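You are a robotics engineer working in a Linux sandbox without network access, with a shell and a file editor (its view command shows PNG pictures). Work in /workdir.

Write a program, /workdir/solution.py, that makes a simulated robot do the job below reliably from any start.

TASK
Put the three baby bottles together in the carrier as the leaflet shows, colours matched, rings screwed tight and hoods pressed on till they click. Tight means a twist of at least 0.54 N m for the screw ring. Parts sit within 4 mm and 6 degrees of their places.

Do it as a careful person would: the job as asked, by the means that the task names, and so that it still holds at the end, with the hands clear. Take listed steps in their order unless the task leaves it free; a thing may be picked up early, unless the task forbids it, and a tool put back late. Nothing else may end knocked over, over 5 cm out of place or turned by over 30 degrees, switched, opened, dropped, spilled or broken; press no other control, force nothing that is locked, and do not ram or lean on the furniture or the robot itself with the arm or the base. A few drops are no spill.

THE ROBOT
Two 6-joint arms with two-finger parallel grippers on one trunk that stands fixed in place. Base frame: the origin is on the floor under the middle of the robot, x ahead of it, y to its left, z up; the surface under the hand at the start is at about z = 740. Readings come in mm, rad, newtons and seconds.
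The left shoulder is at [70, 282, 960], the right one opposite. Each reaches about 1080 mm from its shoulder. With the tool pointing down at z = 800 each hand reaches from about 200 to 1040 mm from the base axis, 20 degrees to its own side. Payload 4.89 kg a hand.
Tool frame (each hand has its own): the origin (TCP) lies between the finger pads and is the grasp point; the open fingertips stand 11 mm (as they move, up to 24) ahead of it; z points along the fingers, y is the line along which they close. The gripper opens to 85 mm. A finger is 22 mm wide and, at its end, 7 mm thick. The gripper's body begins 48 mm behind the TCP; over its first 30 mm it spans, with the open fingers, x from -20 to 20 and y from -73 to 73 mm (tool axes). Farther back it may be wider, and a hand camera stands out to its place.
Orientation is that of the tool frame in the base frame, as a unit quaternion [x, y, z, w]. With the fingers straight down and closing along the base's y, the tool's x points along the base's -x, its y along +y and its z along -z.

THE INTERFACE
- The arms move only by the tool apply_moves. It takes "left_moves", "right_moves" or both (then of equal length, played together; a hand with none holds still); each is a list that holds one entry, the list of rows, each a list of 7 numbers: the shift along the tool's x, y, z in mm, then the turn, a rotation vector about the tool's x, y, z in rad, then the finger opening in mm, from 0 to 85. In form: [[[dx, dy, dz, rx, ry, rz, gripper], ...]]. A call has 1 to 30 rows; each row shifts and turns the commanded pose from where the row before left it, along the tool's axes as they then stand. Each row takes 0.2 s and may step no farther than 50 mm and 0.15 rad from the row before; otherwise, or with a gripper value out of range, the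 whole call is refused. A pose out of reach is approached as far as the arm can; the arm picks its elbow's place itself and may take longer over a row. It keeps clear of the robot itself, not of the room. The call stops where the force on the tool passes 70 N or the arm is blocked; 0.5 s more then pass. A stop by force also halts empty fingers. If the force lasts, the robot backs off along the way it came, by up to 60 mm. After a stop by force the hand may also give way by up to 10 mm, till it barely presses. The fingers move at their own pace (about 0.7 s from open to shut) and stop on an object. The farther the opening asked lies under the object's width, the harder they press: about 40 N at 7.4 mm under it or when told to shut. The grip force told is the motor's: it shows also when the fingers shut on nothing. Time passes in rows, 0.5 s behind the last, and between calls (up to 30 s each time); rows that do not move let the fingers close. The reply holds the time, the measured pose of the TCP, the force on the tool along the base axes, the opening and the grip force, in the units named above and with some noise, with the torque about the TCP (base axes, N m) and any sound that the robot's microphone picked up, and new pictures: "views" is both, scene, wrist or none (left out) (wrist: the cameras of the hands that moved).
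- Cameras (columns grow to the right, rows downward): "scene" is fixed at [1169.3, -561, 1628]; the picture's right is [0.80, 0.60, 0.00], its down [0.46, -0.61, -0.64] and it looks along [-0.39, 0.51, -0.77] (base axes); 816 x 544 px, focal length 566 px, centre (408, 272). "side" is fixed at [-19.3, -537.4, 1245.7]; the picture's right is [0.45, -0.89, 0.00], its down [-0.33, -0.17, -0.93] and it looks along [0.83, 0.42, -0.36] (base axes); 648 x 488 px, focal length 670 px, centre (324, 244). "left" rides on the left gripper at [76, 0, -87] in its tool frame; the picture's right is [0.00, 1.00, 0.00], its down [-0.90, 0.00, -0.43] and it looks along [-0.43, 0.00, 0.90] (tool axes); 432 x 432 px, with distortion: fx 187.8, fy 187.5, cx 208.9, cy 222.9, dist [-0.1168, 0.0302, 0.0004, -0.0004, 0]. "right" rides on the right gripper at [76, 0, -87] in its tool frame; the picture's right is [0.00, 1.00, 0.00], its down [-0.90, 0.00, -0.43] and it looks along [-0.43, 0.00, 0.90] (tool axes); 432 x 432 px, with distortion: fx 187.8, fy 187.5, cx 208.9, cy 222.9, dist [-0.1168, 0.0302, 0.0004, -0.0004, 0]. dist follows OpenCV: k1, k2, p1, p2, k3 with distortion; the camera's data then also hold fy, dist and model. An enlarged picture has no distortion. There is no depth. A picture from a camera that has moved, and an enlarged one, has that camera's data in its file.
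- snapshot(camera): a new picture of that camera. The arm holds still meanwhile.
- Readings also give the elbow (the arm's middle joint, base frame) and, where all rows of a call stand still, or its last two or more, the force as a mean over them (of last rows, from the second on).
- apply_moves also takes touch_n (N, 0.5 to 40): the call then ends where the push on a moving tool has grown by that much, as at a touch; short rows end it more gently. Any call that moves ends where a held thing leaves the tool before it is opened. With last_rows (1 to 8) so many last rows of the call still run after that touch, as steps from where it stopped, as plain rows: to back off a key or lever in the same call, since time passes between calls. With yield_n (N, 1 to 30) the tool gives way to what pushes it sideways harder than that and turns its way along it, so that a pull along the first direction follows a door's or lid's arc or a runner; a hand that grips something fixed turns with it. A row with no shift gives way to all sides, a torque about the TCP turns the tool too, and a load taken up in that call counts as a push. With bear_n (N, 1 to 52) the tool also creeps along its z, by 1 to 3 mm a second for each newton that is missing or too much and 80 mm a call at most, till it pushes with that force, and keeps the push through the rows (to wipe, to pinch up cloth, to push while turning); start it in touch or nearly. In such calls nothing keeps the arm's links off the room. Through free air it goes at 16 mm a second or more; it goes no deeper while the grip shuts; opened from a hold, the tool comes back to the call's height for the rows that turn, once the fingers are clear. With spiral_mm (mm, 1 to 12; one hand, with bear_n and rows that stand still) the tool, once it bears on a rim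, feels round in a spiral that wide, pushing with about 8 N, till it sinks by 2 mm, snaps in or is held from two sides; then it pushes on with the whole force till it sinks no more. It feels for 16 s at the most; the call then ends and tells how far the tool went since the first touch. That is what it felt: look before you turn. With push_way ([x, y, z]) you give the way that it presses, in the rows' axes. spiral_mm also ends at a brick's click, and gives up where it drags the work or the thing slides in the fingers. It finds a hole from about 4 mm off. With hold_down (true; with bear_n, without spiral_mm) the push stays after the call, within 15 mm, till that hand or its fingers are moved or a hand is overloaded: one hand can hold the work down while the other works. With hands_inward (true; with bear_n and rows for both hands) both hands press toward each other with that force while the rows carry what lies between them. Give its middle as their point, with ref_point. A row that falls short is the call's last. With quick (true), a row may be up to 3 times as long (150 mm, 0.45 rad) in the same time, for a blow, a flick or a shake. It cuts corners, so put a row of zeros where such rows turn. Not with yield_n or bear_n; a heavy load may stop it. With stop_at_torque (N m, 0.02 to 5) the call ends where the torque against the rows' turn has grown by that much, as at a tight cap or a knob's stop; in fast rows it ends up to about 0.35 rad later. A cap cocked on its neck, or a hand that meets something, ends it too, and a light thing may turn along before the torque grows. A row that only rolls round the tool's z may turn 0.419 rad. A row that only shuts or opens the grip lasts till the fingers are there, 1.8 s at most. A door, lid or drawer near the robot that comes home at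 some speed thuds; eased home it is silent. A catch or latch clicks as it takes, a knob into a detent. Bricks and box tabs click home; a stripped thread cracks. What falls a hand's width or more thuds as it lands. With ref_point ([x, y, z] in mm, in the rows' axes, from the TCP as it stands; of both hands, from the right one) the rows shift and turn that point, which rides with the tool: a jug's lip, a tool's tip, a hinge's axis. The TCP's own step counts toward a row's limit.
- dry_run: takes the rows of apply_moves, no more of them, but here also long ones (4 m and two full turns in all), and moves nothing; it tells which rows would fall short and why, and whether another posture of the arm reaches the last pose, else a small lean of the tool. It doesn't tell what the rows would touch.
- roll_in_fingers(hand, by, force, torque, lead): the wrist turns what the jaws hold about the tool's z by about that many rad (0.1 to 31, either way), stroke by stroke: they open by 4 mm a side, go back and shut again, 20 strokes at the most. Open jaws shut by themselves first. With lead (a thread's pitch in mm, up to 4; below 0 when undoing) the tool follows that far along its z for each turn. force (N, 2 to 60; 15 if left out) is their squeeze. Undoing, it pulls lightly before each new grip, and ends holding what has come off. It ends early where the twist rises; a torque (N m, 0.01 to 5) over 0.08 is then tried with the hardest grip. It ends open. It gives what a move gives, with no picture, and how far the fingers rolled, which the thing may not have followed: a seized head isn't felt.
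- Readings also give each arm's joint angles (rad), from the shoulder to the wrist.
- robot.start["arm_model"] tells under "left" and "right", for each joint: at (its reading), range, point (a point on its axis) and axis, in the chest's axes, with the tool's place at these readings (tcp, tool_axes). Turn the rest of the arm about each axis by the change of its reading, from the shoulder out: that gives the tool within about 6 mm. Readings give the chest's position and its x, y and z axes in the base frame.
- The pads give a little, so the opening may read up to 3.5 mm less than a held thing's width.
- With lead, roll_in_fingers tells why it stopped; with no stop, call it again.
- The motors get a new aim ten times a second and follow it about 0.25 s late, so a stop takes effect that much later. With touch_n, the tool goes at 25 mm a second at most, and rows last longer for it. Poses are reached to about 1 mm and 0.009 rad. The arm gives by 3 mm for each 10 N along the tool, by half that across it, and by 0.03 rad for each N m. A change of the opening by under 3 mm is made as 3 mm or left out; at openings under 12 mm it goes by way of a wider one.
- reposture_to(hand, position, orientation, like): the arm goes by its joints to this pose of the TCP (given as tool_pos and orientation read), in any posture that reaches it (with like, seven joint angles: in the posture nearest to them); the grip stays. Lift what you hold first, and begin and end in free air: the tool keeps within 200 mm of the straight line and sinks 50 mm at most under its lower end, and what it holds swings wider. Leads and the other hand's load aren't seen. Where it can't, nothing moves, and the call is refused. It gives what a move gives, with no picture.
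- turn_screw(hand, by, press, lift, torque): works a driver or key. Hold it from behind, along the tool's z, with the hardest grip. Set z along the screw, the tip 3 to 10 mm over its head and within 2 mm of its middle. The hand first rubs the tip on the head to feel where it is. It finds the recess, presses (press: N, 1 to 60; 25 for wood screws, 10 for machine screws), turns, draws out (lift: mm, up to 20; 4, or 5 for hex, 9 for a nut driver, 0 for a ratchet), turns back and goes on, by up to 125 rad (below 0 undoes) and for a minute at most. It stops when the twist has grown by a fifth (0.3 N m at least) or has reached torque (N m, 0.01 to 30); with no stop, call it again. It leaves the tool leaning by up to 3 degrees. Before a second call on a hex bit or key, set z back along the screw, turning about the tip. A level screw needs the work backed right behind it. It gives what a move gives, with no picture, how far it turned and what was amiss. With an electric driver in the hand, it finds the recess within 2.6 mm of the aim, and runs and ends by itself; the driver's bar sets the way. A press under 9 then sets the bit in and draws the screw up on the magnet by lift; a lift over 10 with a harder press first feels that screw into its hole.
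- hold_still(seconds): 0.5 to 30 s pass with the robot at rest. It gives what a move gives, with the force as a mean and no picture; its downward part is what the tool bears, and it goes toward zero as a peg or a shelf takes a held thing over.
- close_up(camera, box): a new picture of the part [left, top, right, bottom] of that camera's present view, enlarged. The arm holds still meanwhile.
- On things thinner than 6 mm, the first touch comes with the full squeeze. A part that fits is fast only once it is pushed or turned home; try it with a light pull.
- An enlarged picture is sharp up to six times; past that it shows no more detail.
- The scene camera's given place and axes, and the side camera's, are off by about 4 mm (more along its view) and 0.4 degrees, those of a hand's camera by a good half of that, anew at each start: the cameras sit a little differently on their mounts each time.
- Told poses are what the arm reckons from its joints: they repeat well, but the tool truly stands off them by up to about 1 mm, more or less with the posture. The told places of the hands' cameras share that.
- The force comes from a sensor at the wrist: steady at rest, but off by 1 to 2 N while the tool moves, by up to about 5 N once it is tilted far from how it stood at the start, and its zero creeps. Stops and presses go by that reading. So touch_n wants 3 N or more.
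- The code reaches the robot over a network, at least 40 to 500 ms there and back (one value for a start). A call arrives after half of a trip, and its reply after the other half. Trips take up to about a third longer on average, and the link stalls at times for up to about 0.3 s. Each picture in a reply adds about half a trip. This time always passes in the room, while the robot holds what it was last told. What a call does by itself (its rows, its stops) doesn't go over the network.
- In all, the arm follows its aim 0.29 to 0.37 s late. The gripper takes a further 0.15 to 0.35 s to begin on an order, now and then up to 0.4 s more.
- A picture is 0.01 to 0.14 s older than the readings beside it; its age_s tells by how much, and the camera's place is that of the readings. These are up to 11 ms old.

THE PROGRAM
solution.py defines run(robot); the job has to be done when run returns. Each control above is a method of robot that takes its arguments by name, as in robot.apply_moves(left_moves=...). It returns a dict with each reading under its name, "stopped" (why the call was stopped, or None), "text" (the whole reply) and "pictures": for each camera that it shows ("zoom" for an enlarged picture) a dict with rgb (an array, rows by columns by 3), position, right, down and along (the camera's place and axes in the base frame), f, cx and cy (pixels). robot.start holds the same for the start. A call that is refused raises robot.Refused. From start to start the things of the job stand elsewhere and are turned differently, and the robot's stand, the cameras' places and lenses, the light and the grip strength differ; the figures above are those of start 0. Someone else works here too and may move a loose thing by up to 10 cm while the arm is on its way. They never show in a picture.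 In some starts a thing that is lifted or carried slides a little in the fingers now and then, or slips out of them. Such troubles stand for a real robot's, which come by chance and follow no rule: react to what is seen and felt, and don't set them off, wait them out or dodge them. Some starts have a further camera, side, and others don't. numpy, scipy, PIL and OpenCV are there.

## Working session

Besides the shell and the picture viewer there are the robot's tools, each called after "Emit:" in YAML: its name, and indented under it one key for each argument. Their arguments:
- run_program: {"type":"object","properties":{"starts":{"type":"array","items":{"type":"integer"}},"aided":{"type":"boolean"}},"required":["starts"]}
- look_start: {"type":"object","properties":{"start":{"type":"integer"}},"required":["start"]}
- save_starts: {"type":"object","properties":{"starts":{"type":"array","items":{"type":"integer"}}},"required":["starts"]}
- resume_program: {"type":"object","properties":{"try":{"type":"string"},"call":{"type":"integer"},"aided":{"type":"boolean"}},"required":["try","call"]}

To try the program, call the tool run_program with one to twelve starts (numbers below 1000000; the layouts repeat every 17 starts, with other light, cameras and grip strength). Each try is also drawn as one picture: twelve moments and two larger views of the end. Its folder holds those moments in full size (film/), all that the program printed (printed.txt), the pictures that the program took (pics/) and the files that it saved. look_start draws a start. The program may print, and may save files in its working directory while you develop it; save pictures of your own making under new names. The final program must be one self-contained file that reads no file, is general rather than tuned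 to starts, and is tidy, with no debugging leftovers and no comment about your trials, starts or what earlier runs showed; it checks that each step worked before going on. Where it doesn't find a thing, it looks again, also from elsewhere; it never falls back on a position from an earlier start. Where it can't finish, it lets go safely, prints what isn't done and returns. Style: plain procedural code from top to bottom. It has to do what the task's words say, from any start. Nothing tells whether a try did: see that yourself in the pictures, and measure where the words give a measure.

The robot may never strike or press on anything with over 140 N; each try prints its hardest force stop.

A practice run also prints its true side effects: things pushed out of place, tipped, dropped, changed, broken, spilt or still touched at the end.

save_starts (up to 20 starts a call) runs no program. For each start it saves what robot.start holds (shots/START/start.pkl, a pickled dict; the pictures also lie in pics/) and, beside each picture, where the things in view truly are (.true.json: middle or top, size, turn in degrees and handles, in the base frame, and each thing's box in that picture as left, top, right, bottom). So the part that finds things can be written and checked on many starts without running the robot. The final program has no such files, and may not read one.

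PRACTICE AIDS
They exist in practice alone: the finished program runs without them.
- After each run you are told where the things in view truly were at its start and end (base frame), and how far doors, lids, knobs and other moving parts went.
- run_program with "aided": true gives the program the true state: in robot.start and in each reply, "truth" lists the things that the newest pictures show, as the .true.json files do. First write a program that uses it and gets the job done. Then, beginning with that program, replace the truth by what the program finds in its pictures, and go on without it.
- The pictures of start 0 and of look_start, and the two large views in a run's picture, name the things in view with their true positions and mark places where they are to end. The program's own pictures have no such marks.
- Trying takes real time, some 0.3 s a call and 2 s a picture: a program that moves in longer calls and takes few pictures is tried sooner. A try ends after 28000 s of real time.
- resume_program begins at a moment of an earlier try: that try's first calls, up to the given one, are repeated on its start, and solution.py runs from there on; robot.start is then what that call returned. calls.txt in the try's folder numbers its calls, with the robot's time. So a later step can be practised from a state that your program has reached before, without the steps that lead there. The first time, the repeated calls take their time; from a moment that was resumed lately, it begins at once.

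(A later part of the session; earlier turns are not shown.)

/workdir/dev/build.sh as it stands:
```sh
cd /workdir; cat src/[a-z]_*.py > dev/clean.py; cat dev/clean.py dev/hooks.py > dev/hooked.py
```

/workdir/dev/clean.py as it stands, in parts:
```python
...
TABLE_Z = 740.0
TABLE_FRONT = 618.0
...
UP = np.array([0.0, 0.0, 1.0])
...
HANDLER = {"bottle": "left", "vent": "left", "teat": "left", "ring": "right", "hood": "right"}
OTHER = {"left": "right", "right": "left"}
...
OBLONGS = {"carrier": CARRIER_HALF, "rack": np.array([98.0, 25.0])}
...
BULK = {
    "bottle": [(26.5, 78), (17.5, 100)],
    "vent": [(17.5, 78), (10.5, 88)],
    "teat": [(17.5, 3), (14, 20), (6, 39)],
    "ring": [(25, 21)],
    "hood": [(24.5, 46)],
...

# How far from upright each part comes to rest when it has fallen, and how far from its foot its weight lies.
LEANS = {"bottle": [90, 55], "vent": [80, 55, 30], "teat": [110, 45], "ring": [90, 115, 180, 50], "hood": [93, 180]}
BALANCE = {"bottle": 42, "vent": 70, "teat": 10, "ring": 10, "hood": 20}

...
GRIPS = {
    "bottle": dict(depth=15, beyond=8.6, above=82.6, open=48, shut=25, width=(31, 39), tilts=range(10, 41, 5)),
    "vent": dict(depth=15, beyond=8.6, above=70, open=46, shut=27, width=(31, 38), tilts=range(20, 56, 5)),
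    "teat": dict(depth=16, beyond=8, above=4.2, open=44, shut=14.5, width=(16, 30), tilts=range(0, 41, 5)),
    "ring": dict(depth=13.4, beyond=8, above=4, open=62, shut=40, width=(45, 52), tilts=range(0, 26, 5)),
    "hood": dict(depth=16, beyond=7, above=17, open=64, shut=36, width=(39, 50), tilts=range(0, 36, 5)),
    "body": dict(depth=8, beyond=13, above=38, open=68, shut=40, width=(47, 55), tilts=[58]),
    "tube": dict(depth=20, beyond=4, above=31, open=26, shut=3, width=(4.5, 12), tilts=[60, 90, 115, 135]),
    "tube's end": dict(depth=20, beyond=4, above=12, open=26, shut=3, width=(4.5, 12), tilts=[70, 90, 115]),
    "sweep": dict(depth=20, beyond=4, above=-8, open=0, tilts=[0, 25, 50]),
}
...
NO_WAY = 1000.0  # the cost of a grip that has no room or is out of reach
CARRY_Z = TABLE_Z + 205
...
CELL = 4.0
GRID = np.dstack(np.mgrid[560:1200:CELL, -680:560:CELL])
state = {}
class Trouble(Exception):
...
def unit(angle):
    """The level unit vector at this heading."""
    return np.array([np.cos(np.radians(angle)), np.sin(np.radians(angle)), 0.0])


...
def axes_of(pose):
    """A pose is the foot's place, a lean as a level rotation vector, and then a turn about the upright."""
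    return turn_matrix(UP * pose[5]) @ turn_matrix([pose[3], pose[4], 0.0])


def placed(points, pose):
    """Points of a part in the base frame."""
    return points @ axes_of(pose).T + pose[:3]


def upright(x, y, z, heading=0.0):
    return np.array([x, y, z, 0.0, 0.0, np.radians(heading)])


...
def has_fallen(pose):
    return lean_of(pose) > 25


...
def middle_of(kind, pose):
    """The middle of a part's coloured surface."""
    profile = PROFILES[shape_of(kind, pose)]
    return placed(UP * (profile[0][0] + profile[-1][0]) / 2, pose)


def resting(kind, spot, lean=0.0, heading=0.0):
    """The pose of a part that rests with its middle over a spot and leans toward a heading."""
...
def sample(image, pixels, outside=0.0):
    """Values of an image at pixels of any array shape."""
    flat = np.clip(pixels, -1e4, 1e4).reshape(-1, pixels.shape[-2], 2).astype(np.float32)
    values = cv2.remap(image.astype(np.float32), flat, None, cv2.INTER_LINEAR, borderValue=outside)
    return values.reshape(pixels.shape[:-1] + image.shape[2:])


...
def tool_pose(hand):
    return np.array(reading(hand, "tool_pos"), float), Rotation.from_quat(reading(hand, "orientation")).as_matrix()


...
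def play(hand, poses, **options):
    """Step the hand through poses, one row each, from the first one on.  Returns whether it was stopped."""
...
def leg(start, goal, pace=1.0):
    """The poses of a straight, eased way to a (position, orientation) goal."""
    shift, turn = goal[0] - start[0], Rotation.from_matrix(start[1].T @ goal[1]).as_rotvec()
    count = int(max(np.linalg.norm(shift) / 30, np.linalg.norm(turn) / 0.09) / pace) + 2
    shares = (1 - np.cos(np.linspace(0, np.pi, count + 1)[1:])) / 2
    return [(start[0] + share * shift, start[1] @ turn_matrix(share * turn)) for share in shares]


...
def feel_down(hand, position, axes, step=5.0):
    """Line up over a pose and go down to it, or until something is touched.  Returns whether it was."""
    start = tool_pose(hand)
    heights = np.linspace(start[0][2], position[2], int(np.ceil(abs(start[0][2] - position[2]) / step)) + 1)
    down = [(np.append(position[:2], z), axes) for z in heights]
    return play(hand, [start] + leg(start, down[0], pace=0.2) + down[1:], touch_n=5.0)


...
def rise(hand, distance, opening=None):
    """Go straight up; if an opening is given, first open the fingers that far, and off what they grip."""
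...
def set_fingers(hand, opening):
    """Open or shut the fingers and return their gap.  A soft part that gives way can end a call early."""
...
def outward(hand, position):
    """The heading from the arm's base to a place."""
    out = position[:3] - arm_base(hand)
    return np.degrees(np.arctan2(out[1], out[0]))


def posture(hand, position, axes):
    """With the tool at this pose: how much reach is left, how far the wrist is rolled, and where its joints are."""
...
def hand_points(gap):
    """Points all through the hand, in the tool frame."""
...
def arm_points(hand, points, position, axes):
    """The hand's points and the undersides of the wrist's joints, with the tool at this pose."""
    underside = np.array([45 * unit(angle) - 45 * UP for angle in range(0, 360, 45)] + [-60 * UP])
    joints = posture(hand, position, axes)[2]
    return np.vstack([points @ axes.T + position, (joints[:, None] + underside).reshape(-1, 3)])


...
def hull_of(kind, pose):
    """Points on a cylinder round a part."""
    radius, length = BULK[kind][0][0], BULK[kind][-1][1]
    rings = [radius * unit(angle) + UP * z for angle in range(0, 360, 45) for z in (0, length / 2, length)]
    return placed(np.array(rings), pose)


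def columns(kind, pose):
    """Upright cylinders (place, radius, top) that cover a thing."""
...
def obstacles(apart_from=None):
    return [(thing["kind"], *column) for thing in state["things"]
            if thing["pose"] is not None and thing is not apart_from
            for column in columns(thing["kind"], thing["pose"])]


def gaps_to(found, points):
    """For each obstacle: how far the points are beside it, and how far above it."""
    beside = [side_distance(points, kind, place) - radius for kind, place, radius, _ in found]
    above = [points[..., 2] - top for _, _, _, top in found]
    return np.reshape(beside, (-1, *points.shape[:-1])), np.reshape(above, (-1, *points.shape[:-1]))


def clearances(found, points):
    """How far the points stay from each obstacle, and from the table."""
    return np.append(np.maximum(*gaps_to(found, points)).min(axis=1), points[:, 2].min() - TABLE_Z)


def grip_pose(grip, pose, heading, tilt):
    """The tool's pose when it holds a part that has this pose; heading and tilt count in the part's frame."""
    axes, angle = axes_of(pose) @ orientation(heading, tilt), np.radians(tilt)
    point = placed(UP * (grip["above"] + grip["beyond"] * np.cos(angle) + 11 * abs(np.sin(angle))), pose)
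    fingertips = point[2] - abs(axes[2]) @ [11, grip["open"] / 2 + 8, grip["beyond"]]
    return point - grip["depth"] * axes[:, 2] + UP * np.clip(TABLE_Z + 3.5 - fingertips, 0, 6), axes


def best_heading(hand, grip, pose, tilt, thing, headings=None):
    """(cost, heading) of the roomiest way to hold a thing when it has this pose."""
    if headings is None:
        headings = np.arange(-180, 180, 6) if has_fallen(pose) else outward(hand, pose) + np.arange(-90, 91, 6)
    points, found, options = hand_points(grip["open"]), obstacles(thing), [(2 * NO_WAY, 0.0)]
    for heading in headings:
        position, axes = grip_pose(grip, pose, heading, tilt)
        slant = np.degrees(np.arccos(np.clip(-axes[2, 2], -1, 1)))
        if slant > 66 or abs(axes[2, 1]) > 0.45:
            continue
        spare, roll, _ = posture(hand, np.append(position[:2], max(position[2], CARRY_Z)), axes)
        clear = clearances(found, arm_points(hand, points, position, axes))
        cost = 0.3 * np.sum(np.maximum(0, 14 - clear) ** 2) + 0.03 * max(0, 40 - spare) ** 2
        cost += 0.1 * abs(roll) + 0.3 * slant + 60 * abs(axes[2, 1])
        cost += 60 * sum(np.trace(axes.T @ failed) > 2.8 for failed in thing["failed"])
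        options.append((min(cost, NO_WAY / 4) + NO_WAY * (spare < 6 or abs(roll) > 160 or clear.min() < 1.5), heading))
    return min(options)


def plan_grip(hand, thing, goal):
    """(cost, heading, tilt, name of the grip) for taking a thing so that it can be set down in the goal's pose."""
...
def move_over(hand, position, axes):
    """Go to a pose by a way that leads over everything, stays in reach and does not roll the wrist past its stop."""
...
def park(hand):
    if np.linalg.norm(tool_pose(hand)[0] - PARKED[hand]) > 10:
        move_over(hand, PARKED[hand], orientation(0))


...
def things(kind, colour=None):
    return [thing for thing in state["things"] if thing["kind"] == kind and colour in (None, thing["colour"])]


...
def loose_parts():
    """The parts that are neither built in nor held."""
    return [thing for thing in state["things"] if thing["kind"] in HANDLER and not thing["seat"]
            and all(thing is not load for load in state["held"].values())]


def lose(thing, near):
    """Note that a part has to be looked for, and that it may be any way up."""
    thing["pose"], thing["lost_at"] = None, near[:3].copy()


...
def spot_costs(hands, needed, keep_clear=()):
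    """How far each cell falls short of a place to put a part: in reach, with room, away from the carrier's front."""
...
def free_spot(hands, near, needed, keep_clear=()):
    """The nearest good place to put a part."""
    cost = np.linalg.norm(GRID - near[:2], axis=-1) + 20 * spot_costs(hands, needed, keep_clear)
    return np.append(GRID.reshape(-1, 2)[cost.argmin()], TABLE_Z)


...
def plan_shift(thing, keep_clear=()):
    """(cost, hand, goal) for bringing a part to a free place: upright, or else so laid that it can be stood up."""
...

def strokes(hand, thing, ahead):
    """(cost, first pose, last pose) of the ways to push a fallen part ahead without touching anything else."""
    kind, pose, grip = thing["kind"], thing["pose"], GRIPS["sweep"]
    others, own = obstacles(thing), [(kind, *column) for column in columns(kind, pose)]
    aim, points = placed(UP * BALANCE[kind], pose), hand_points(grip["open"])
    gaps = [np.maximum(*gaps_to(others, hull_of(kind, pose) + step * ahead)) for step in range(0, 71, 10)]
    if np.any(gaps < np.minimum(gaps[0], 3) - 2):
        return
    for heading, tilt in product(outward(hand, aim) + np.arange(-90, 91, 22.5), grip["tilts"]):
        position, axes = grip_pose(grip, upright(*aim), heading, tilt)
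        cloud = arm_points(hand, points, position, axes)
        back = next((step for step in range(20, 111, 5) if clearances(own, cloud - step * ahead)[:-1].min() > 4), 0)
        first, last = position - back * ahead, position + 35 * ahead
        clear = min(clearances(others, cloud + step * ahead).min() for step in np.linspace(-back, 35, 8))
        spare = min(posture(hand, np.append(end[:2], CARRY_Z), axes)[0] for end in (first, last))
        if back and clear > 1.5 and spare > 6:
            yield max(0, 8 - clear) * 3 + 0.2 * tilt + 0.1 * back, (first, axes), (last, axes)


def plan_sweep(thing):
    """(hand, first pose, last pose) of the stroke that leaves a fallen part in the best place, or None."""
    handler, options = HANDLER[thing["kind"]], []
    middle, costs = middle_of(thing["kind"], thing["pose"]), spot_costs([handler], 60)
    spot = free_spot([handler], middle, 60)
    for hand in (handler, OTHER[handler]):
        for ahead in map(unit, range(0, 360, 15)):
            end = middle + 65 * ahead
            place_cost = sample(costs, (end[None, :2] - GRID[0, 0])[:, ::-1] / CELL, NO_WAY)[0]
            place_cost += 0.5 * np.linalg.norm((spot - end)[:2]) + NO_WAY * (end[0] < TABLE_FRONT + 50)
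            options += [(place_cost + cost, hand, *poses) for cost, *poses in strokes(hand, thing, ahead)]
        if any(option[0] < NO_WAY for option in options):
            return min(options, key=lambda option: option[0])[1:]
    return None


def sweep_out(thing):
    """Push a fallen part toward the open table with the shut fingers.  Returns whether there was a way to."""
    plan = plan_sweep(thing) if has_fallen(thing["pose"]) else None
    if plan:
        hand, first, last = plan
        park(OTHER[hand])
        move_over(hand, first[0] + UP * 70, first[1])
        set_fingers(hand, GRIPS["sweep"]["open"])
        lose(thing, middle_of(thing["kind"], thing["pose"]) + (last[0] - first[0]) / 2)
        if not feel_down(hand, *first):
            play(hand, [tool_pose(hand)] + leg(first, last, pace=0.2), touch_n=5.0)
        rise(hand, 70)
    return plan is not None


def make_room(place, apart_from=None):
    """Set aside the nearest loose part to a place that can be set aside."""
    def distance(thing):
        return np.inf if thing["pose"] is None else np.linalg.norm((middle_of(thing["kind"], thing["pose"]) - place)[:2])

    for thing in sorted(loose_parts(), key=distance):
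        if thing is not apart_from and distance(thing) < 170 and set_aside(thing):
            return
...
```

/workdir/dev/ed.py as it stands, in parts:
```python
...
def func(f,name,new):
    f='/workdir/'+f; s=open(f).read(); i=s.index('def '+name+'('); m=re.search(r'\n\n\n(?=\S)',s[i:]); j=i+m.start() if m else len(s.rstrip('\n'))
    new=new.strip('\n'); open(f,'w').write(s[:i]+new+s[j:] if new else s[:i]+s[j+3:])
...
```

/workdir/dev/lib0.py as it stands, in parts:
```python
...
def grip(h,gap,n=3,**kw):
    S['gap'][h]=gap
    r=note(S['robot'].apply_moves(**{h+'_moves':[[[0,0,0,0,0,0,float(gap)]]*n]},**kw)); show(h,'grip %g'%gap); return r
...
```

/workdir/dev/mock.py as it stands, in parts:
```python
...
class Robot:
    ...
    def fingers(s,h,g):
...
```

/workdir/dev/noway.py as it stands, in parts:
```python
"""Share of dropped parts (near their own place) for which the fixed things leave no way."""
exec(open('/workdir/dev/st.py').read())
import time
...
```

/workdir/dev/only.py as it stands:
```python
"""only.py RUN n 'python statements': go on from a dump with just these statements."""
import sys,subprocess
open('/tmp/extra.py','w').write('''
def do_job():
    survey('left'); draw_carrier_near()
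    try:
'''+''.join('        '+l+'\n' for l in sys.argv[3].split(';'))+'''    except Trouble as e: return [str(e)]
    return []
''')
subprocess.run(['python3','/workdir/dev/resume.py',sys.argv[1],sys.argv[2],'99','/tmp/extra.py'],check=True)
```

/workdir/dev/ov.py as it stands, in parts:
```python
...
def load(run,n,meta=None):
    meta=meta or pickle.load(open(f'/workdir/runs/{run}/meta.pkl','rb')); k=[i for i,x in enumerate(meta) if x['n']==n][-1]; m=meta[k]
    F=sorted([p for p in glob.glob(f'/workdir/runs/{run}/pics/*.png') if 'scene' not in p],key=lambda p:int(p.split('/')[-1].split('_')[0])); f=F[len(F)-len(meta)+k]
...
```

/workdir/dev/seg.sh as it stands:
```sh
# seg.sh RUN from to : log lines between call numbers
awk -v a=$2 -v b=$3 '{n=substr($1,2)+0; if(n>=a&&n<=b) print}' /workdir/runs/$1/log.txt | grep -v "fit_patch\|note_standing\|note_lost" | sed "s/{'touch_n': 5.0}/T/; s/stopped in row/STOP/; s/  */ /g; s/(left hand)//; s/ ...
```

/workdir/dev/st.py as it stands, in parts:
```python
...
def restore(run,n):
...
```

```bash
cd /workdir && export OMP_NUM_THREADS=1 && python3 - <<'EOF'
import sys; sys.path.insert(0,'/workdir/dev'); from ed import *
sub(D,'''np.clip(TABLE_Z + 3.5 - fingertips, 0, 6), axes''','''np.clip(TABLE_Z + 3.5 - fingertips, 0, grip["beyond"] - 2), axes''')
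sub(A,'beyond=4, above=31, open=26','beyond=4, above=31, open=20')
sub(A,'beyond=4, above=12, open=26','beyond=4, above=12, open=20')
EOF
sh dev/build.sh; awk 'length>120' dev/clean.py; cat dev/jug.sh; cat dev/juggle.py 2>/dev/null | head -70; cat dev/noway.py | head -50
```

```text
        return np.inf if thing["pose"] is None else np.linalg.norm((middle_of(thing["kind"], thing["pose"]) - place)[:2])
# jug.sh RUN n 'statements'
cd /workdir; sh dev/build.sh; python3 dev/only.py $1 $2 "$3"; cat dev/juggle.py >> solution.py

# ======== practice only: drop one part again and again near the fixed things
def juggle(kind,count,seed):
    hand=HANDLER[kind]; rng=np.random.default_rng(seed); pool=[t for t in things(kind) if not t['seat']]; res=[]
    def get(t,colour):
        put_away(OTHER[hand]); put_away(hand); fetch(kind,colour)
    while pool and len(res)<count:
        t=pool[0]; free=[c for c in COLOURS if not built_in(kind,c)]; colour=t['colour'] if t['colour'] in COLOURS else free[0]
        for o in pool[1:]: o['seat']='x'
        t['seat']=None; t0=state['reply']['clock']; _say('> fit_part juggle',len(res))
        try: persist(get,t,colour,attempts=5)
        except Trouble as e:
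            res.append('FAIL'); _say('!!! FAILED',e); pool.pop(0); t['seat']='x' if t['pose'] is not None else None
            if t['pose'] is None: state['things']=[x for x in state['things'] if x is not t]
            continue
        if not state['held'][hand]: res.append('in'); pool.pop(0); continue
        res.append(round(state['reply']['clock']-t0))
        if len(res)>=count: break
        for _ in range(200):
            near='rack' if kind=='vent' or kind=='bottle' and rng.random()<.5 else 'carrier'; P=things(near)[0]['pose']
            spot=placed(np.array([*(rng.uniform(-1,1,2)*(OBLONGS[near]+60)),0]),P); d=side_distance(spot,near,P); goal=upright(*spot[:2],740)
            u=in_frame_of(spot,P); u=placed(np.array([0,u[1],0]),P)-P[:3]
            if not (-12 if kind=='vent' else 15)<d<45 or u[0]>(5 if near=='rack' else 30) or near=='carrier' and (spot[1]-P[1])*(1 if hand=='left' else -1)<60: continue
            beside,above=gaps_to(obstacles(),spot); goal[2]=max(740+15-min(0,above[beside<45].min()),{'vent':835,'bottle':785}.get(kind,865))
            cost,heading=best_heading(hand,t['grip'],goal,t['tilt'],t)
            if cost<NO_WAY: break
        try: move_over(hand,*setting_pose(hand,goal,heading,0))
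        except Trouble: continue
        at=held_pose(hand); state['opening'][hand]=reading(hand,'finger_gap')+14; a=tool_pose(hand); v=unit(rng.uniform(0,360))*rng.uniform(0,6)
        state['reply']={**state['reply']}; play(hand,[(a[0]+v*i,a[1]) for i in range(7)]); state['held'][hand]=None; lose(t,at); _say('!!! DROP',_nm(t),at[:3])
        rise(hand,10,t['grip']['open']); state['robot'].hold_still(seconds=1.5)
        T=state['robot'].snapshot(camera='scene').get('truth') or []
        _say('!!! NOW',[(x['centre'],x['tilt']) for x in T if x['name'].endswith({'vent':'tube'}.get(kind,kind))])
    print(kind,res)
"""Share of dropped parts (near their own place) for which the fixed things leave no way."""
exec(open('/workdir/dev/st.py').read())
import time
rng=np.random.default_rng(1); res={}; N=int(sys.argv[1]); bad=[]
def hull(kind,pose):
    P=[(r*unit(a)+UP*z) for r,top in BULK[kind] for z in (top-2,) for a in range(0,360,30)]
    P+=[(4 if kind=='vent' else BULK[kind][0][0])*unit(a)+UP*z for a in range(0,360,30) for z in (0,BULK[kind][0][1]/2)]
    return placed(np.array(P),pose)
for run in [f'029_start{n}' for n in range(208,216)]:
    D=pickle.load(open(f'/workdir/runs/{run}/states.pkl','rb'))
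    for kind in sys.argv[2:]:
        cand=[]
        for n in D:
            restore(run,n)
            order=['bottle','vent','teat','ring','hood']
            if all(len([t for t in things(k) if t['seat']])==3 for k in order[:order.index(kind)]) and any(not t['seat'] and t['pose'] is not None for t in things(kind)): cand.append(n)
        for i in range(N):
            n=cand[rng.integers(len(cand))]; restore(run,n)
            L=[t for t in things(kind) if not t['seat'] and t['pose'] is not None]; t=L[rng.integers(len(L))]
            state['things']=[x for x in state['things'] if x is t or x['seat'] or x['kind'] in('carrier','rack')]
            a=t['pose'][:2].copy(); c=things('carrier')[0]['pose'][:2]; a=a+(c-a)/np.linalg.norm(c-a)*rng.uniform(0,70)
            b=a+rng.normal(size=2)*45; h=rng.uniform(0,360); lean=rng.choice([l for l in LEANS[kind] if l>70]); pose=None
            for s in list(np.linspace(1,-1,41))+[None]:
                if s is None: break
                p=resting(kind,np.append(a+s*(b-a),TABLE_Z),lean,h)
                if clearances(obstacles(t),hull(kind,p))[:-1].min()>0: pose=p; break
            if pose is None or middle_of(kind,pose)[0]<630: continue
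            t['pose']=pose; t['failed']=[]; state['bare']|=(GRID[...,0]>620)&(GRID[...,0]<900)&(GRID[...,1]<400)&(GRID[...,1]>-550)
            ok=kind=='vent' and plan_grip('left',t,upright(*[x for x in things('bottle')][0]['pose'][:2],TABLE_Z+31))[0]<NO_WAY or plan_shift(t)[0]<NO_WAY
            res.setdefault(kind,[]).append(ok); sw=ok or plan_sweep(t); res.setdefault(kind+'+sweep',[]).append(bool(sw))
            if not ok:
                g=clearances(obstacles(t),hull(kind,pose))[:-1]; print(' ',run[9:],n,kind,middle_of(kind,pose)[:2],'lean',lean,'hd %.0f'%h,obstacles(t)[g.argmin()][0],'%.0f'%g.min(),sw and (sw[2][0]-sw[1][0])[:2].round(),flush=True); bad.append((run,n,kind,pose))
print({k:(len(v),round(1-np.mean(v),3)) for k,v in res.items()}); pickle.dump(bad,open('/tmp/bad_'+'_'.join(sys.argv[2:])+'.pkl','wb'))
```

```bash
cd /workdir && export OMP_NUM_THREADS=1 && python3 - <<'EOF'
import sys; sys.path.insert(0,'/workdir/dev'); from ed import *
sub(E,'''    def distance(thing):
        return np.inf if thing["pose"] is None else np.linalg.norm((middle_of(thing["kind"], thing["pose"]) - place)[:2])

    for thing in sorted(loose_parts(), key=distance):
''','''    def distance(thing):
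        return np.linalg.norm((middle_of(thing["kind"], thing["pose"]) - place)[:2])

    for thing in sorted((thing for thing in loose_parts() if thing["pose"] is not None), key=distance):
''')
EOF
sh dev/build.sh; awk 'length>120' dev/clean.py; timeout 200 python3 dev/mock.py 0 2>&1 | tail -5; timeout 300 python3 dev/noway.py 6 vent 2>&1 | tail -14; sh dev/jug.sh 029_start210 161 "juggle('teat',9,1)"
```

```text
All three bottles are put together.
0  seated 15 t 726 calls 409 real 43 carrier [-30. -10.] bumps []
  208 142 vent [989.2  49.4] lean 80 hd 109 rack 11 [-72. 126.]
  209 131 vent [958.6 128.5] lean 80 hd 271 rack 0 [-23.  87.]
{'vent': (16, np.float64(0.125)), 'vent+sweep': (16, np.float64(0.0))}
```

Emit:
resume_program:
  try: "029_start210"
  call: 160
  aided: true

```text
start 210: the program ran to its end; ended at 724 s after 175 calls; force stops 1, the hardest at 70 N; side effects: none; picture: runs/031_start210/film.png
truly, at the start (base frame, mm): bottle carrier middle [870.0, -86.0, 757.0], turned -96.0 degrees; vented bottle middle [819.0, 233.0, 790.0], turned -98.0 degrees; vent tube middle [945.0, 281.0, 795.0], turned -84.0 degrees; latex teat middle [705.0, 324.0, 759.0], turned -75.0 degrees; vented bottle middle [758.0, 50.0, 790.0], turned -105.0 degrees; vent tube middle [951.0, 217.0, 795.0], turned -84.0 degrees; latex teat middle [702.0, 225.0, 759.0], turned -93.0 degrees; vented bottle middle [791.0, 307.0, 790.0], turned -90.0 degrees; vent tube middle [958.0, 152.0, 795.0], turned -84.0 degrees; latex teat middle [827.0, 121.0, 759.0], turned -79.0 degrees; screw ring middle [720.0, -439.0, 750.0], turned -81.0 degrees; bottle hood middle [790.0, -317.0, 763.0], turned -78.0 degrees; screw ring middle [717.0, -196.0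, 750.0], turned -72.0 degrees; bottle hood middle [811.0, -415.0, 763.0], turned -92.0 degrees; screw ring middle [692.0, -302.0, 750.0], turned -112.0 degrees; bottle hood middle [897.0, -270.0, 763.0], turned -97.0 degrees
truly, at the end (base frame, mm): bottle carrier middle [820.0, -117.0, 757.0], turned -100.0 degrees; vented bottle middle [835.0, -29.0, 796.0], turned -120.0 degrees; vent tube middle [802.0, -206.0, 815.0], turned -68.0 degrees; latex teat middle [779.0, 11.0, 751.0], turned -172.0 degrees; vented bottle middle [819.0, -118.0, 796.0], turned -119.0 degrees; vent tube middle [818.0, -118.0, 815.0], turned -53.0 degrees; latex teat middle [778.0, -51.0, 751.0], turned 170.0 degrees; vented bottle middle [803.0, -207.0, 796.0], turned -128.0 degrees; vent tube middle [834.0, -28.0, 815.0], turned -50.0 degrees; latex teat middle [827.0, 121.0, 759.0], turned -79.0 degrees; screw ring middle [720.0, -439.0, 750.0], turned -81.0 degrees; bottle hood middle [790.0, -317.0, 763.0], turned -78.0 degrees; screw ring middle [877.0, -355.0, 750.0], turned -50.0 degrees; bottle hood middle [811.0, -415.0, 763.0], turned -92.0 degrees; screw ring middle [692.0, -302.0, 750.0], turned -112.0 degrees; bottle hood middle [897.0, -270.0, 763.0], turned -97.0 degrees
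Trying again: no room can be made for the hand.
Trying again: no room can be made for the hand.
Trying again: no room can be made for the hand.
Trying again: no room can be made for the hand.
Trying again: no room can be made for the hand.
Trying again: no room can be made for the hand.
Trying again: no room can be made for the hand.
Trying again: no room can be made for the hand.
teat [14, 106, 22, 21, 'FAIL', 45, 20, 60, 'FAIL']
All three bottles are put together.
```

```bash
cd /workdir && export OMP_NUM_THREADS=1 && grep -n -E '!!!|STOP.*force|> (sweep|set_aside|make_room)' runs/031_start210/log.txt | cut -c1-200 | head -70
```

```text
17:[12 299] !!! DROP latex-teat [855.7  58.2 864.7]
19:[15 301] !!! NOW [([705.0, 324.0, 759.0], 0), ([905.0, 213.0, 751.0], 110), ([827.0, 121.0, 759.0], 0)]
84:[18 306] > set_aside latex-teat
85:[18 306] > sweep_out latex-teat
120:[26 333] > set_aside latex-teat
121:[26 333] > sweep_out latex-teat
156:[34 357] > set_aside latex-teat
189:[58 415] !!! DROP latex-teat [755.4  16.5 863.2]
191:[61 418] !!! NOW [([705.0, 324.0, 759.0], 0), ([675.0, -49.0, 759.0], 0), ([827.0, 121.0, 759.0], 0)]
306:[75 447] !!! DROP latex-teat [872.8  29.7 864.6]
308:[78 449] !!! NOW [([705.0, 324.0, 759.0], 0), ([863.0, 38.0, 759.0], 0), ([827.0, 121.0, 759.0], 0)]
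387:[90 479] !!! DROP latex-teat [787.4  43.8 864.8]
389:[93 482] !!! NOW [([705.0, 324.0, 759.0], 0), ([778.0, -51.0, 751.0], 109), ([827.0, 121.0, 759.0], 0)]
454:[96 487] > set_aside latex-teat
455:[96 487] > sweep_out latex-teat
456:[96 487] > make_room [777.8 -48.3 753.3] latex-teat
457:[96 487] > set_aside yellow-ring
481:[109 528] > set_aside latex-teat
482:[109 528] > sweep_out latex-teat
483:[109 528] > make_room [777.8 -48.3 753.3] latex-teat
484:[109 528] !!! TROUBLE no room can be made for the hand
485:[109 528] > set_aside latex-teat
486:[109 528] > sweep_out latex-teat
487:[109 528] > make_room [777.8 -48.3 753.3] latex-teat
488:[109 528] !!! TROUBLE no room can be made for the hand
489:[109 528] > set_aside latex-teat
490:[109 528] > sweep_out latex-teat
491:[109 528] > make_room [777.8 -48.3 753.3] latex-teat
492:[109 528] !!! TROUBLE no room can be made for the hand
493:[109 528] > set_aside latex-teat
494:[109 528] > sweep_out latex-teat
495:[109 528] > make_room [777.8 -48.3 753.3] latex-teat
496:[109 528] !!! TROUBLE no room can be made for the hand
497:[109 528] > set_aside latex-teat
498:[109 528] > sweep_out latex-teat
499:[109 528] > make_room [777.8 -48.3 753.3] latex-teat
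500:[109 528] !!! TROUBLE no room can be made for the hand
501:[109 528] !!! FAILED no room can be made for the hand
517:[119 581] !!! DROP latex-teat [846.2  45.8 865.7]
519:[122 583] !!! NOW [([893.0, 219.0, 759.0], 0), ([778.0, -51.0, 751.0], 109), ([827.0, 121.0, 759.0], 0)]
595:[134 611] !!! DROP latex-teat [788.5  36.2 865.6]
597:[137 613] !!! NOW [([664.0, 57.0, 751.0], 110), ([778.0, -51.0, 751.0], 110), ([827.0, 121.0, 759.0], 0)]
707:[144 622] > set_aside latex-teat
743:[168 680] !!! DROP latex-teat [761.  -18.  864.3]
745:[171 682] !!! NOW [([779.0, 11.0, 751.0], 110), ([778.0, -51.0, 751.0], 110), ([827.0, 121.0, 759.0], 0)]
815:[175 687] > set_aside latex-teat
816:[175 687] > sweep_out latex-teat
817:[175 687] > make_room [775.5  11.8 754.2] latex-teat
818:[175 687] !!! TROUBLE no room can be made for the hand
819:[175 687] > set_aside latex-teat
820:[175 687] > sweep_out latex-teat
821:[175 687] > make_room [775.5  11.8 754.2] latex-teat
822:[175 687] !!! TROUBLE no room can be made for the hand
823:[175 687] > set_aside latex-teat
824:[175 687] > sweep_out latex-teat
825:[175 687] > make_room [775.5  11.8 754.2] latex-teat
826:[175 687] !!! TROUBLE no room can be made for the hand
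827:[175 687] > set_aside latex-teat
828:[175 687] > sweep_out latex-teat
829:[175 687] > make_room [775.5  11.8 754.2] latex-teat
830:[175 687] !!! TROUBLE no room can be made for the hand
831:[175 687] > set_aside latex-teat
832:[175 687] > sweep_out latex-teat
833:[175 687] > make_room [775.5  11.8 754.2] latex-teat
834:[175 687] !!! TROUBLE no room can be made for the hand
835:[175 687] !!! FAILED no room can be made for the hand
```

View /workdir/runs/031_start210/film.png

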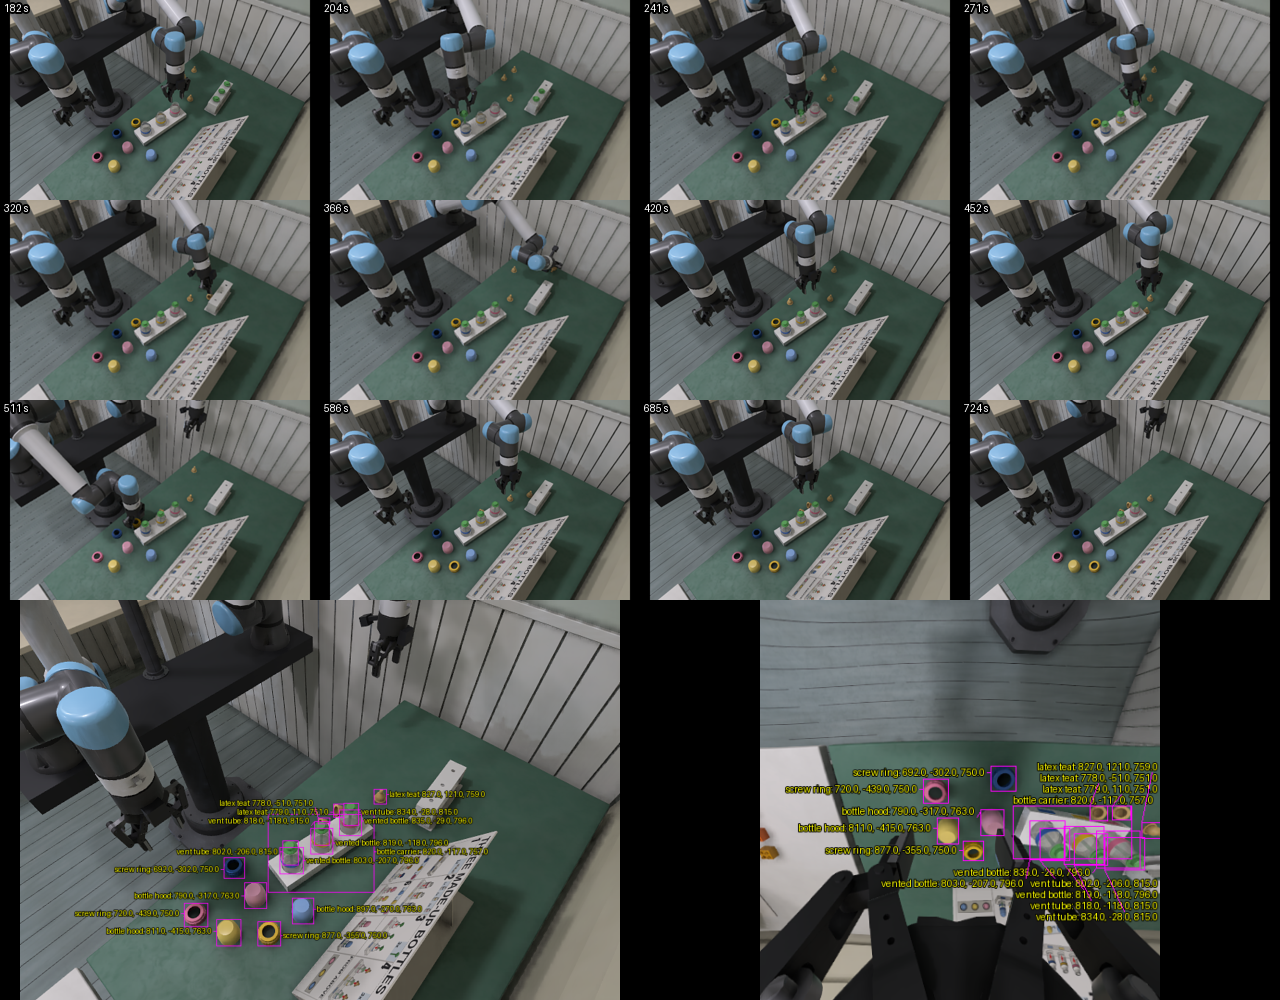

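```bash
cd /workdir && export OMP_NUM_THREADS=1 && grep -n 'STOP' runs/031_start210/log.txt | grep -v touch | cut -c1-220; sh dev/seg.sh 031_start210 16 58 170 | head -60
```

```text
[16 306] l 6 [859.9 79.9 965.7] F [-0.3 -0.8 0.1] Tz 0.04 gap 85.2 0.0 
[18 306] > set_aside latex-teat
[18 306] > sweep_out latex-teat
[19 318] l 11 [903.3 164.1 844.5] F [ 0.3 -0.4 0.3] Tz 0.04 gap 85.2 0.0 
[20 320] l 2 [903.3 164. 844.6] F [ 0.4 -0.3 0.3] Tz 0.04 gap 0.0 28.2 
[21 324] l 16 T [904.2 164.9 774.7] F [ 0.1 -1.6 0.7] Tz 0.12 gap 0.0 28.1 
[22 329] l 14 T [886.4 229.1 776.1] F [0.6 0.1 0. ] Tz 0.01 gap 0.0 28.0 STOP 13 : touch
[23 330] l 4 [885.9 228.6 845.1] F [ 0.1 -0.5 -0.6] Tz 0.04 gap 0.0 28.2 
[24 333] l 7 [899.8 219.8 965.2] F [-0.1 -0.8 -0.5] Tz 0.06 gap 85.2 0.1 
[26 333] > set_aside latex-teat
[26 333] > sweep_out latex-teat
[27 343] l 7 [900.2 206.9 843.8] F [ 0.7 -0.7 -0.1] Tz 0.08 gap 85.2 0.1 
[28 345] l 2 [900.2 207. 844. ] F [ 0.6 -0.5 0.1] Tz 0.07 gap 0.0 27.1 
[29 350] l 17 T [899.5 207.4 773.9] F [ 0.4 -1.1 -0.1] Tz 0.1 gap 0.0 27.5 
[30 353] l 14 T [888.1 251.3 775.1] F [ 0.9 -0.5 0.1] Tz 0.06 gap 7.2 2.3 heard: thud | stops so far: 1, the hardest at 70 N | STOP 10 : the force on the tool passed its 
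[31 355] l 4 [887.9 251.2 845. ] F [ 0.1 -0.3 -0.9] Tz 0.04 gap 0.0 0.0 stops so far: 1, the hardest at 70 N
[32 357] l 8 [880.3 360.7 965.4] F [ 0.5 -1.4 -0.8] Tz 0.12 gap 85.2 0.0 stops so far: 1, the hardest at 70 N
[34 357] > set_aside latex-teat
[34 357] > pick_up left latex-teat [836. 348. 740.]
[34 357] > close_on left latex-teat 6 50
[35 366] l 28 [887.3 473.4 821. ] F [ 1.3 0.6 -0.9] Tz 0.2 gap 44.5 0.1 stops so far: 1, the hardest at 70 N
[37 366] fit close_on latex-teat sup 1.00 [889. 504.8 758.3] d [ 0.8 0.2 -0.6 0.2 -0.6 0.3] err [-0.6 -0.7 1. ] tilt 110
[38 371] l 13 T [888.2 473.5 767.4] F [ 1.5 -0.1 -0.8] Tz 0.22 gap 44.5 0.0 stops so far: 1, the hardest at 70 N
[39 371] fit close_on latex-teat sup 0.94 [888.8 504.5 758.6] d [-0.2 -0.2 0.3 -0.4 1.5 -0.1] err [-0.8 -0.7 0.8] tilt 110
[40 374] l 2 [888.1 473.6 767.4] F [1.4 0.8 1.9] Tz 0.22 gap 18.5 17.1 stops so far: 1, the hardest at 70 N
[41 374] fit pick_up latex-teat sup 0.95 [889.2 504.6 762.7] d [ 0.2 -0.2 4.4 -0.2 3.7 0.1] err [-0.4 -1.4 5.2] tilt 110
[41 374] > put_down left [836. 348. 740.]
[42 376] l 3 [887.6 474.2 807.7] F [ 1.7 0.5 -1.6] Tz 0.23 gap 18.5 15.8 stops so far: 1, the hardest at 70 N
[43 383] l 30 [827.4 351.2 807.4] F [ 0.6 -0.1 -0.6] Tz 0.07 gap 18.5 15.3 stops so far: 1, the hardest at 70 N
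[44 386] l 7 [821. 340.1 807.3] F [ 0.3 -0.8 -0.9] Tz 0.14 gap 18.5 16.2 stops so far: 1, the hardest at 70 N
[45 387] l 3 [821.4 340.2 795.9] F [ 0.4 -0.8 -0.4] Tz 0.14 gap 18.5 16.3 stops so far: 1, the hardest at 70 N
[46 387] fit check_load latex-teat sup 0.22 [835.2 349.1 769.2] d [-0.2 0.3 0.] err [-4.8 -2. 0.7] tilt 3
[46 387] fit check_load latex-teat sup 0.91 [835.2 349.2 768.1] d [-0.2 0.4 -1.1] err [-4.8 -2. -0.4] tilt 3
[46 387] fit check_load latex-teat sup 0.90 [834.6 348.7 768. ] d [-0.9 -0.1 -1.2 -0.7 1. 0. ] err [-5.1 -2.2 -0.5] tilt 3
[47 392] l 15 T [823. 339.1 767.3] F [ 1.3 -0.9 0.6] Tz 0.18 gap 17.9 14.8 stops so far: 1, the hardest at 70 N | STOP 15 : touch
[48 394] l 5 [823.2 339.2 821.9] F [ 0.3 -0.7 -1.8] Tz 0.1 gap 44.5 0.1 stops so far: 1, the hardest at 70 N
[49 394] fit put_down latex-teat sup 1.00 [841.1 350.8 740. ] d [5.1 2.8 0.] err [-0.9 0.8 0.5] tilt 0
[49 394] > pick_up left latex-teat [833.6 -27.7 849.]
[49 394] > close_on left latex-teat 6.9 10
[50 399] l 12 [838.3 350.4 825.2] F [ 0.4 -0.3 0. ] Tz 0.02 gap 44.5 0.1 stops so far: 1, the hardest at 70 N
[52 399] fit close_on latex-teat sup 1.00 [842.1 350.9 740. ] d [0.9 0.2 0.] err [0.1 0.9 0.5] tilt 0
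[53 404] l 14 T [838.7 350.7 769.1] F [0.3 0.3 1.1] Tz 0.02 gap 44.5 0.1 stops so far: 1, the hardest at 70 N
[54 404] fit close_on latex-teat sup 0.91 [841.7 351. 740. ] d [-0.4 0. 0.] err [-0.3 1. 0.5] tilt 0
[55 407] l 2 [838.8 350.7 769.4] F [ 0. -0.2 3.3] Tz 0.02 gap 19.6 19.8 stops so far: 1, the hardest at 70 N
[56 407] fit pick_up latex-teat sup 0.94 [841.5 351.7 740. ] d [-0.6 0.7 0.] err [-0.5 0.7 0.5] tilt 0
[57 413] l 20 [752.5 16.8 892.6] F [0.9 0.5 0.2] Tz 0.0 gap 19.6 20.3 stops so far: 1, the hardest at 70 N
[58 415] l 6 [771.8 -7.4 891.9] F [0.2 0.1 0.9] Tz 0.01 gap 33.5 0.2 heard: thud | stops so far: 1, the hardest at 70 N
[58 415] !!! DROP latex-teat [755.4 16.5 863.2]
```

```bash
cd /workdir && export OMP_NUM_THREADS=1 && python3 - <<'EOF'
import sys; sys.path.insert(0,'/workdir/dev'); from ed import *
sub(A,'''# How far from upright each part comes to rest when it has fallen, and how far from its foot its weight lies.
''','''# How far from upright each part comes to rest when it has fallen, and how far from its foot a long one's weight lies.
''')
sub(A,'''BALANCE = {"bottle": 42, "vent": 70, "teat": 10, "ring": 10, "hood": 20}''','''BALANCE = {"bottle": 42, "vent": 70}''')
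sub(A,'''dict(depth=20, beyond=4, above=-8, open=0, tilts=[0, 25, 50])''','''dict(depth=20, beyond=4, above=0, open=0, tilts=[0, 25, 45])''')
func(E,'strokes','''def strokes(hand, thing, ahead):
    """(cost, openings, first pose, last pose) of the ways to move a fallen part ahead and touch nothing else.

    A long part is pushed with shut fingers.  A short one is taken between them, any way round, and dragged.
    """
    kind, pose, pushed = thing["kind"], thing["pose"], thing["kind"] in BALANCE
    others, own, hull = obstacles(thing), [(kind, *column) for column in columns(kind, pose)], hull_of(kind, pose)
    aim = placed(UP * BALANCE[kind], pose) if pushed else hull.mean(axis=0)
    aim[2] = max(aim[2] - 12, TABLE_Z + 3.5)
    gaps = [np.maximum(*gaps_to(others, hull + step * ahead)) for step in range(0, 71, 10)]
    if np.any(gaps < np.minimum(gaps[0], 3) - 2):
        return
    for heading, tilt in product(outward(hand, aim) + np.arange(-90, 91, 15), GRIPS["sweep"]["tilts"]):
        first, axes = grip_pose(GRIPS["sweep"], upright(*aim), heading, tilt)
        openings = [0, 0] if pushed else np.ptp(hull @ axes[:, 1]) + np.array([12, -12])
        points = np.vstack([hand_points(opening) for opening in set(openings)])
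        if pushed:
            cloud = arm_points(hand, points, first, axes)
            back = next((step for step in range(20, 111, 5) if clearances(own, cloud - step * ahead)[:-1].min() > 4), 0)
            if not back or ahead @ axes[:, 2] < -0.1:
                continue
            first, last = first - back * ahead, first + 35 * ahead
        else:
            first = first + 5 * (ahead @ unit(heading)) * unit(heading)
            last = first + 65 * ahead
        cloud = arm_points(hand, points, first, axes)
        clear = min(clearances(others, cloud + shift).min() for shift in np.linspace(0, last - first, 8))
        spare = min(posture(hand, np.append(end[:2], CARRY_Z), axes)[0] for end in (first, last))
        if clear > 1.5 and spare > 6:
            cost = 3 * max(0, 8 - clear) + 0.2 * tilt + 0.1 * np.linalg.norm(last - first) + 0.5 * openings[0]
            yield cost + 60 * times_failed(thing, axes), openings, (first, axes), (last, axes)
''')
func(E,'plan_sweep','''def plan_sweep(thing):
    """(hand, openings, first pose, last pose) of the stroke that leaves a fallen part in the best place, or None."""
    handler, middle = HANDLER[thing["kind"]], middle_of(thing["kind"], thing["pose"])
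    costs, spot = spot_costs([handler], 60), free_spot([handler], middle, 60)

    def place_cost(ahead):
        end = middle + 65 * ahead
        crowding = sample(costs, (end[None, :2] - GRID[0, 0])[:, ::-1] / CELL, NO_WAY)[0]
        return crowding + 0.5 * np.linalg.norm((spot - end)[:2]) + NO_WAY * (end[0] < TABLE_FRONT + 50)

    for hand, ahead in product((handler, OTHER[handler]), sorted(map(unit, range(0, 360, 15)), key=place_cost)):
        options = list(strokes(hand, thing, ahead)) if place_cost(ahead) < NO_WAY else []
        if options:
            return hand, *min(options, key=lambda option: option[0])[1:]
    return None
''')
func(E,'sweep_out','''def sweep_out(thing):
    """Move a fallen part along the table, toward where there is room.  Returns whether there was a way to."""
    plan = plan_sweep(thing) if has_fallen(thing["pose"]) else None
    if plan:
        hand, (wide, narrow), first, last = plan
        thing["failed"].append(first[1])
        park(OTHER[hand])
        move_over(hand, first[0] + UP * 70, first[1])
        set_fingers(hand, wide)
        lose(thing, middle_of(thing["kind"], thing["pose"]) + (last[0] - first[0]) / 2)
        if not feel_down(hand, *first):
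            set_fingers(hand, narrow)
            play(hand, [tool_pose(hand)] + leg(first, last, pace=0.08), touch_n=5.0)
        rise(hand, 70, wide)
    return plan is not None
''')
sub(D,'''        cost += 60 * sum(np.trace(axes.T @ failed) > 2.8 for failed in thing["failed"])
''','''        cost += 60 * times_failed(thing, axes)
''')
sub(D,'''def best_heading(''','''def times_failed(thing, axes):
    """How often the hand has gone for a thing in about this orientation without getting it."""
    return sum(np.trace(axes.T @ failed) > 2.8 for failed in thing["failed"])


def best_heading(''')
EOF
sed -i 's/(sw\[2\]\[0\]-sw\[1\]\[0\])/(sw[3][0]-sw[2][0])/' dev/noway.py
sh dev/build.sh; awk 'length>120' dev/clean.py; cat dev/st.py
cat > /tmp/t1.py <<'EOF'
exec(open('/workdir/dev/st.py').read())
import time
D=pickle.load(open('/workdir/runs/031_start210/states.pkl','rb')); print(sorted(D))
for n in sorted(D):
    restore('031_start210',n)
    for t in things('teat'):
        if t['pose'] is not None and has_fallen(t['pose']):
            t0=time.time(); p=plan_sweep(t); print(n,middle_of('teat',t['pose']).round(),axes_of(t['pose'])[:,2].round(2),p and (p[0],p[1].round(),(p[3][0]-p[2][0]).round(),p[2][1][:,2].round(2),p[2][1][:,1].round(2)),round(time.time()-t0,1))
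EOF
python3 /tmp/t1.py
```

```text
"""Load a dumped state for planning offline."""
import sys,pickle,numpy as np
exec(open('/workdir/dev/clean.py').read())
np.set_printoptions(precision=1,suppress=True,linewidth=200)
def restore(run,n):
    s=pickle.loads(pickle.load(open(f'/workdir/runs/{run}/states.pkl','rb'))[n]); s['bare']=np.unpackbits(s['bare'])[:GRID[...,0].size].reshape(GRID.shape[:2])>0
    st=pickle.load(open('/workdir/shots/0/start.pkl','rb')); state.update(s,robot=type('R',(),{'start':st}),reply=st,wide={})
    R=[t for t in state['things'] if t['kind']=='rack']
    if len(R)==3:
        P=np.array([t['pose'][:2] for t in R]); d=max((a-b for a in P for b in P),key=np.linalg.norm)
        state['things']=[t for t in state['things'] if t['kind']!='rack']+[dict(R[0],colour='white',pose=upright(*P.mean(0),740,np.degrees(np.arctan2(d[1],d[0]))))]
def fallen(): return [t for t in state['things'] if t['pose'] is not None and lean_of(t['pose'])>8]Traceback (most recent call last):
  File "/tmp/t1.py", line 3, in <module>
    D=pickle.load(open('/workdir/runs/031_start210/states.pkl','rb')); print(sorted(D))
                  ~~~~^^^^^^^^^^^^^^^^^^^^^^^^^^^^^^^^^^^^^^^^^^^^^^
FileNotFoundError: [Errno 2] No such file or directory: '/workdir/runs/031_start210/states.pkl'
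```

```bash
cd /workdir && export OMP_NUM_THREADS=1 && cat > dev/wall.py <<'EOF'
"""Parts lying against the carrier or the rack: is there a way?"""
exec(open('/workdir/dev/st.py').read())
import time
rng=np.random.default_rng(2); res={}; N=int(sys.argv[1])
def hull(kind,pose):
    P=[(r*unit(a)+UP*z) for r,top in BULK[kind] for z in (top-2,) for a in range(0,360,30)]
    P+=[(4 if kind=='vent' else BULK[kind][0][0])*unit(a)+UP*z for a in range(0,360,30) for z in (0,BULK[kind][0][1]/2)]
    return placed(np.array(P),pose)
for run in [f'029_start{n}' for n in range(208,216)]:
    D=pickle.load(open(f'/workdir/runs/{run}/states.pkl','rb'))
    for kind in sys.argv[2:]:
        cand=[]; order=['bottle','vent','teat','ring','hood']
        for n in D:
            restore(run,n)
            if all(len([t for t in things(k) if t['seat']])==3 for k in order[:order.index(kind)]) and any(not t['seat'] and t['pose'] is not None for t in things(kind)): cand.append(n)
        for i in range(N):
            n=cand[rng.integers(len(cand))]; restore(run,n)
            t=[t for t in things(kind) if not t['seat'] and t['pose'] is not None][0]
            state['things']=[x for x in state['things'] if x is t or x['seat'] or x['kind'] in('carrier','rack')]
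            w=things('rack' if HANDLER[kind]=='left' and rng.random()<.5 else 'carrier')[0]
            b=placed(np.array([rng.uniform(-1,1)*OBLONGS[w['kind']][0],0,0]),w['pose'])[:2]; a=t['pose'][:2].copy(); a=b+(a-b)/np.linalg.norm(a-b)*250
            h=rng.uniform(0,360) if rng.random()<.5 else np.degrees(w['pose'][5])+180*rng.integers(2)+rng.normal()*12; lean=LEANS[kind][0]; pose=None
            for s in np.linspace(0,1,200):
                p=resting(kind,np.append(a+s*(b-a),TABLE_Z),lean,h)
                if clearances(obstacles(t),hull(kind,p))[:-1].min()<0: break
                pose=p
            if pose is None: continue
            t['pose']=pose; t['failed']=[]; state['bare']|=(GRID[...,0]>620)&(GRID[...,0]<900)&(GRID[...,1]<400)&(GRID[...,1]>-550)
            ok=kind=='vent' and plan_grip('left',t,upright(*[x for x in things('bottle')][0]['pose'][:2],TABLE_Z+31))[0]<NO_WAY or plan_shift(t)[0]<NO_WAY
            t0=time.time(); sw=ok or plan_sweep(t); res.setdefault(kind,[]).append(ok); res.setdefault(kind+'+sweep',[]).append(bool(sw))
            if not ok: print(' ',run[9:],n,kind,w['kind'],middle_of(kind,pose)[:2].round(),'hd %.0f'%((h-np.degrees(w['pose'][5]))%360),sw and (sw[0],np.round(sw[1]),(sw[3][0]-sw[2][0])[:2].round()),'%.0fs'%(time.time()-t0),flush=True)
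print({k:(len(v),round(1-float(np.mean(v)),2)) for k,v in res.items()})
EOF
timeout 560 python3 dev/wall.py 3 teat hood 2>&1 | sed 's/array//g' | tail -45
```

```text
  208 170 teat carrier [766.  25.] hd 335 ('left', ([62., 38.]), ([-46.,  46.])) 1s
  208 411 hood carrier [ 865. -224.] hd 219 ('right', ([72., 48.]), ([  0., -65.])) 1s
  209 187 teat rack [941. 221.] hd 3 ('left', ([61., 37.]), ([-65.,   0.])) 1s
  209 187 teat rack [956. 163.] hd 355 ('left', ([60., 36.]), ([-63.,  17.])) 1s
  210 161 teat rack [896. 281.] hd 12 ('left', ([61., 37.]), ([-65.,   0.])) 1s
  210 176 teat carrier [773. -55.] hd 171 ('left', ([61., 37.]), ([ 0., 65.])) 1s
  211 203 teat rack [892. 215.] hd 185 ('left', ([60., 36.]), ([-56.,  32.])) 0s
  211 217 teat carrier [831.  81.] hd 175 ('left', ([59., 35.]), ([-32.,  56.])) 1s
  212 177 teat rack [914. 283.] hd 175 ('left', ([61., 37.]), ([-56.,  32.])) 1s
  212 191 teat rack [911. 230.] hd 4 ('left', ([61., 37.]), ([-63., -17.])) 1s
  212 396 hood carrier [ 856. -182.] hd 187 ('right', ([61., 37.]), ([  0., -65.])) 1s
  213 183 teat carrier [731.  20.] hd 344 ('left', ([60., 36.]), ([ 0., 65.])) 0s
  213 183 teat carrier [730. -33.] hd 53 ('left', ([62., 38.]), ([-46.,  46.])) 0s
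  213 183 teat carrier [740.  51.] hd 175 ('left', ([61., 37.]), ([-17.,  63.])) 0s
  213 370 hood carrier [859. -57.] hd 349 None 13s
  213 333 hood carrier [ 859. -106.] hd 30 None 14s
  213 296 hood carrier [859. -80.] hd 21 None 14s
  214 177 teat carrier [782.  -3.] hd 9 ('left', ([62., 38.]), ([ 0., 65.])) 0s
  215 198 teat carrier [753. -11.] hd 345 ('left', ([60., 36.]), ([-17.,  63.])) 0s
  215 208 teat rack [979. 158.] hd 1 ('left', ([60., 36.]), ([-63.,  17.])) 0s
{'teat': (22, 0.68), 'teat+sweep': (22, 0.0), 'hood': (22, 0.23), 'hood+sweep': (22, 0.14)}
```

```bash
cd /workdir && sh dev/jug.sh 029_start210 161 "juggle('teat',12,1)" && ls -la solution.py
```

```text
-rw-r--r-- 1 agent agent 90827 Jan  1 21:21 solution.py
```

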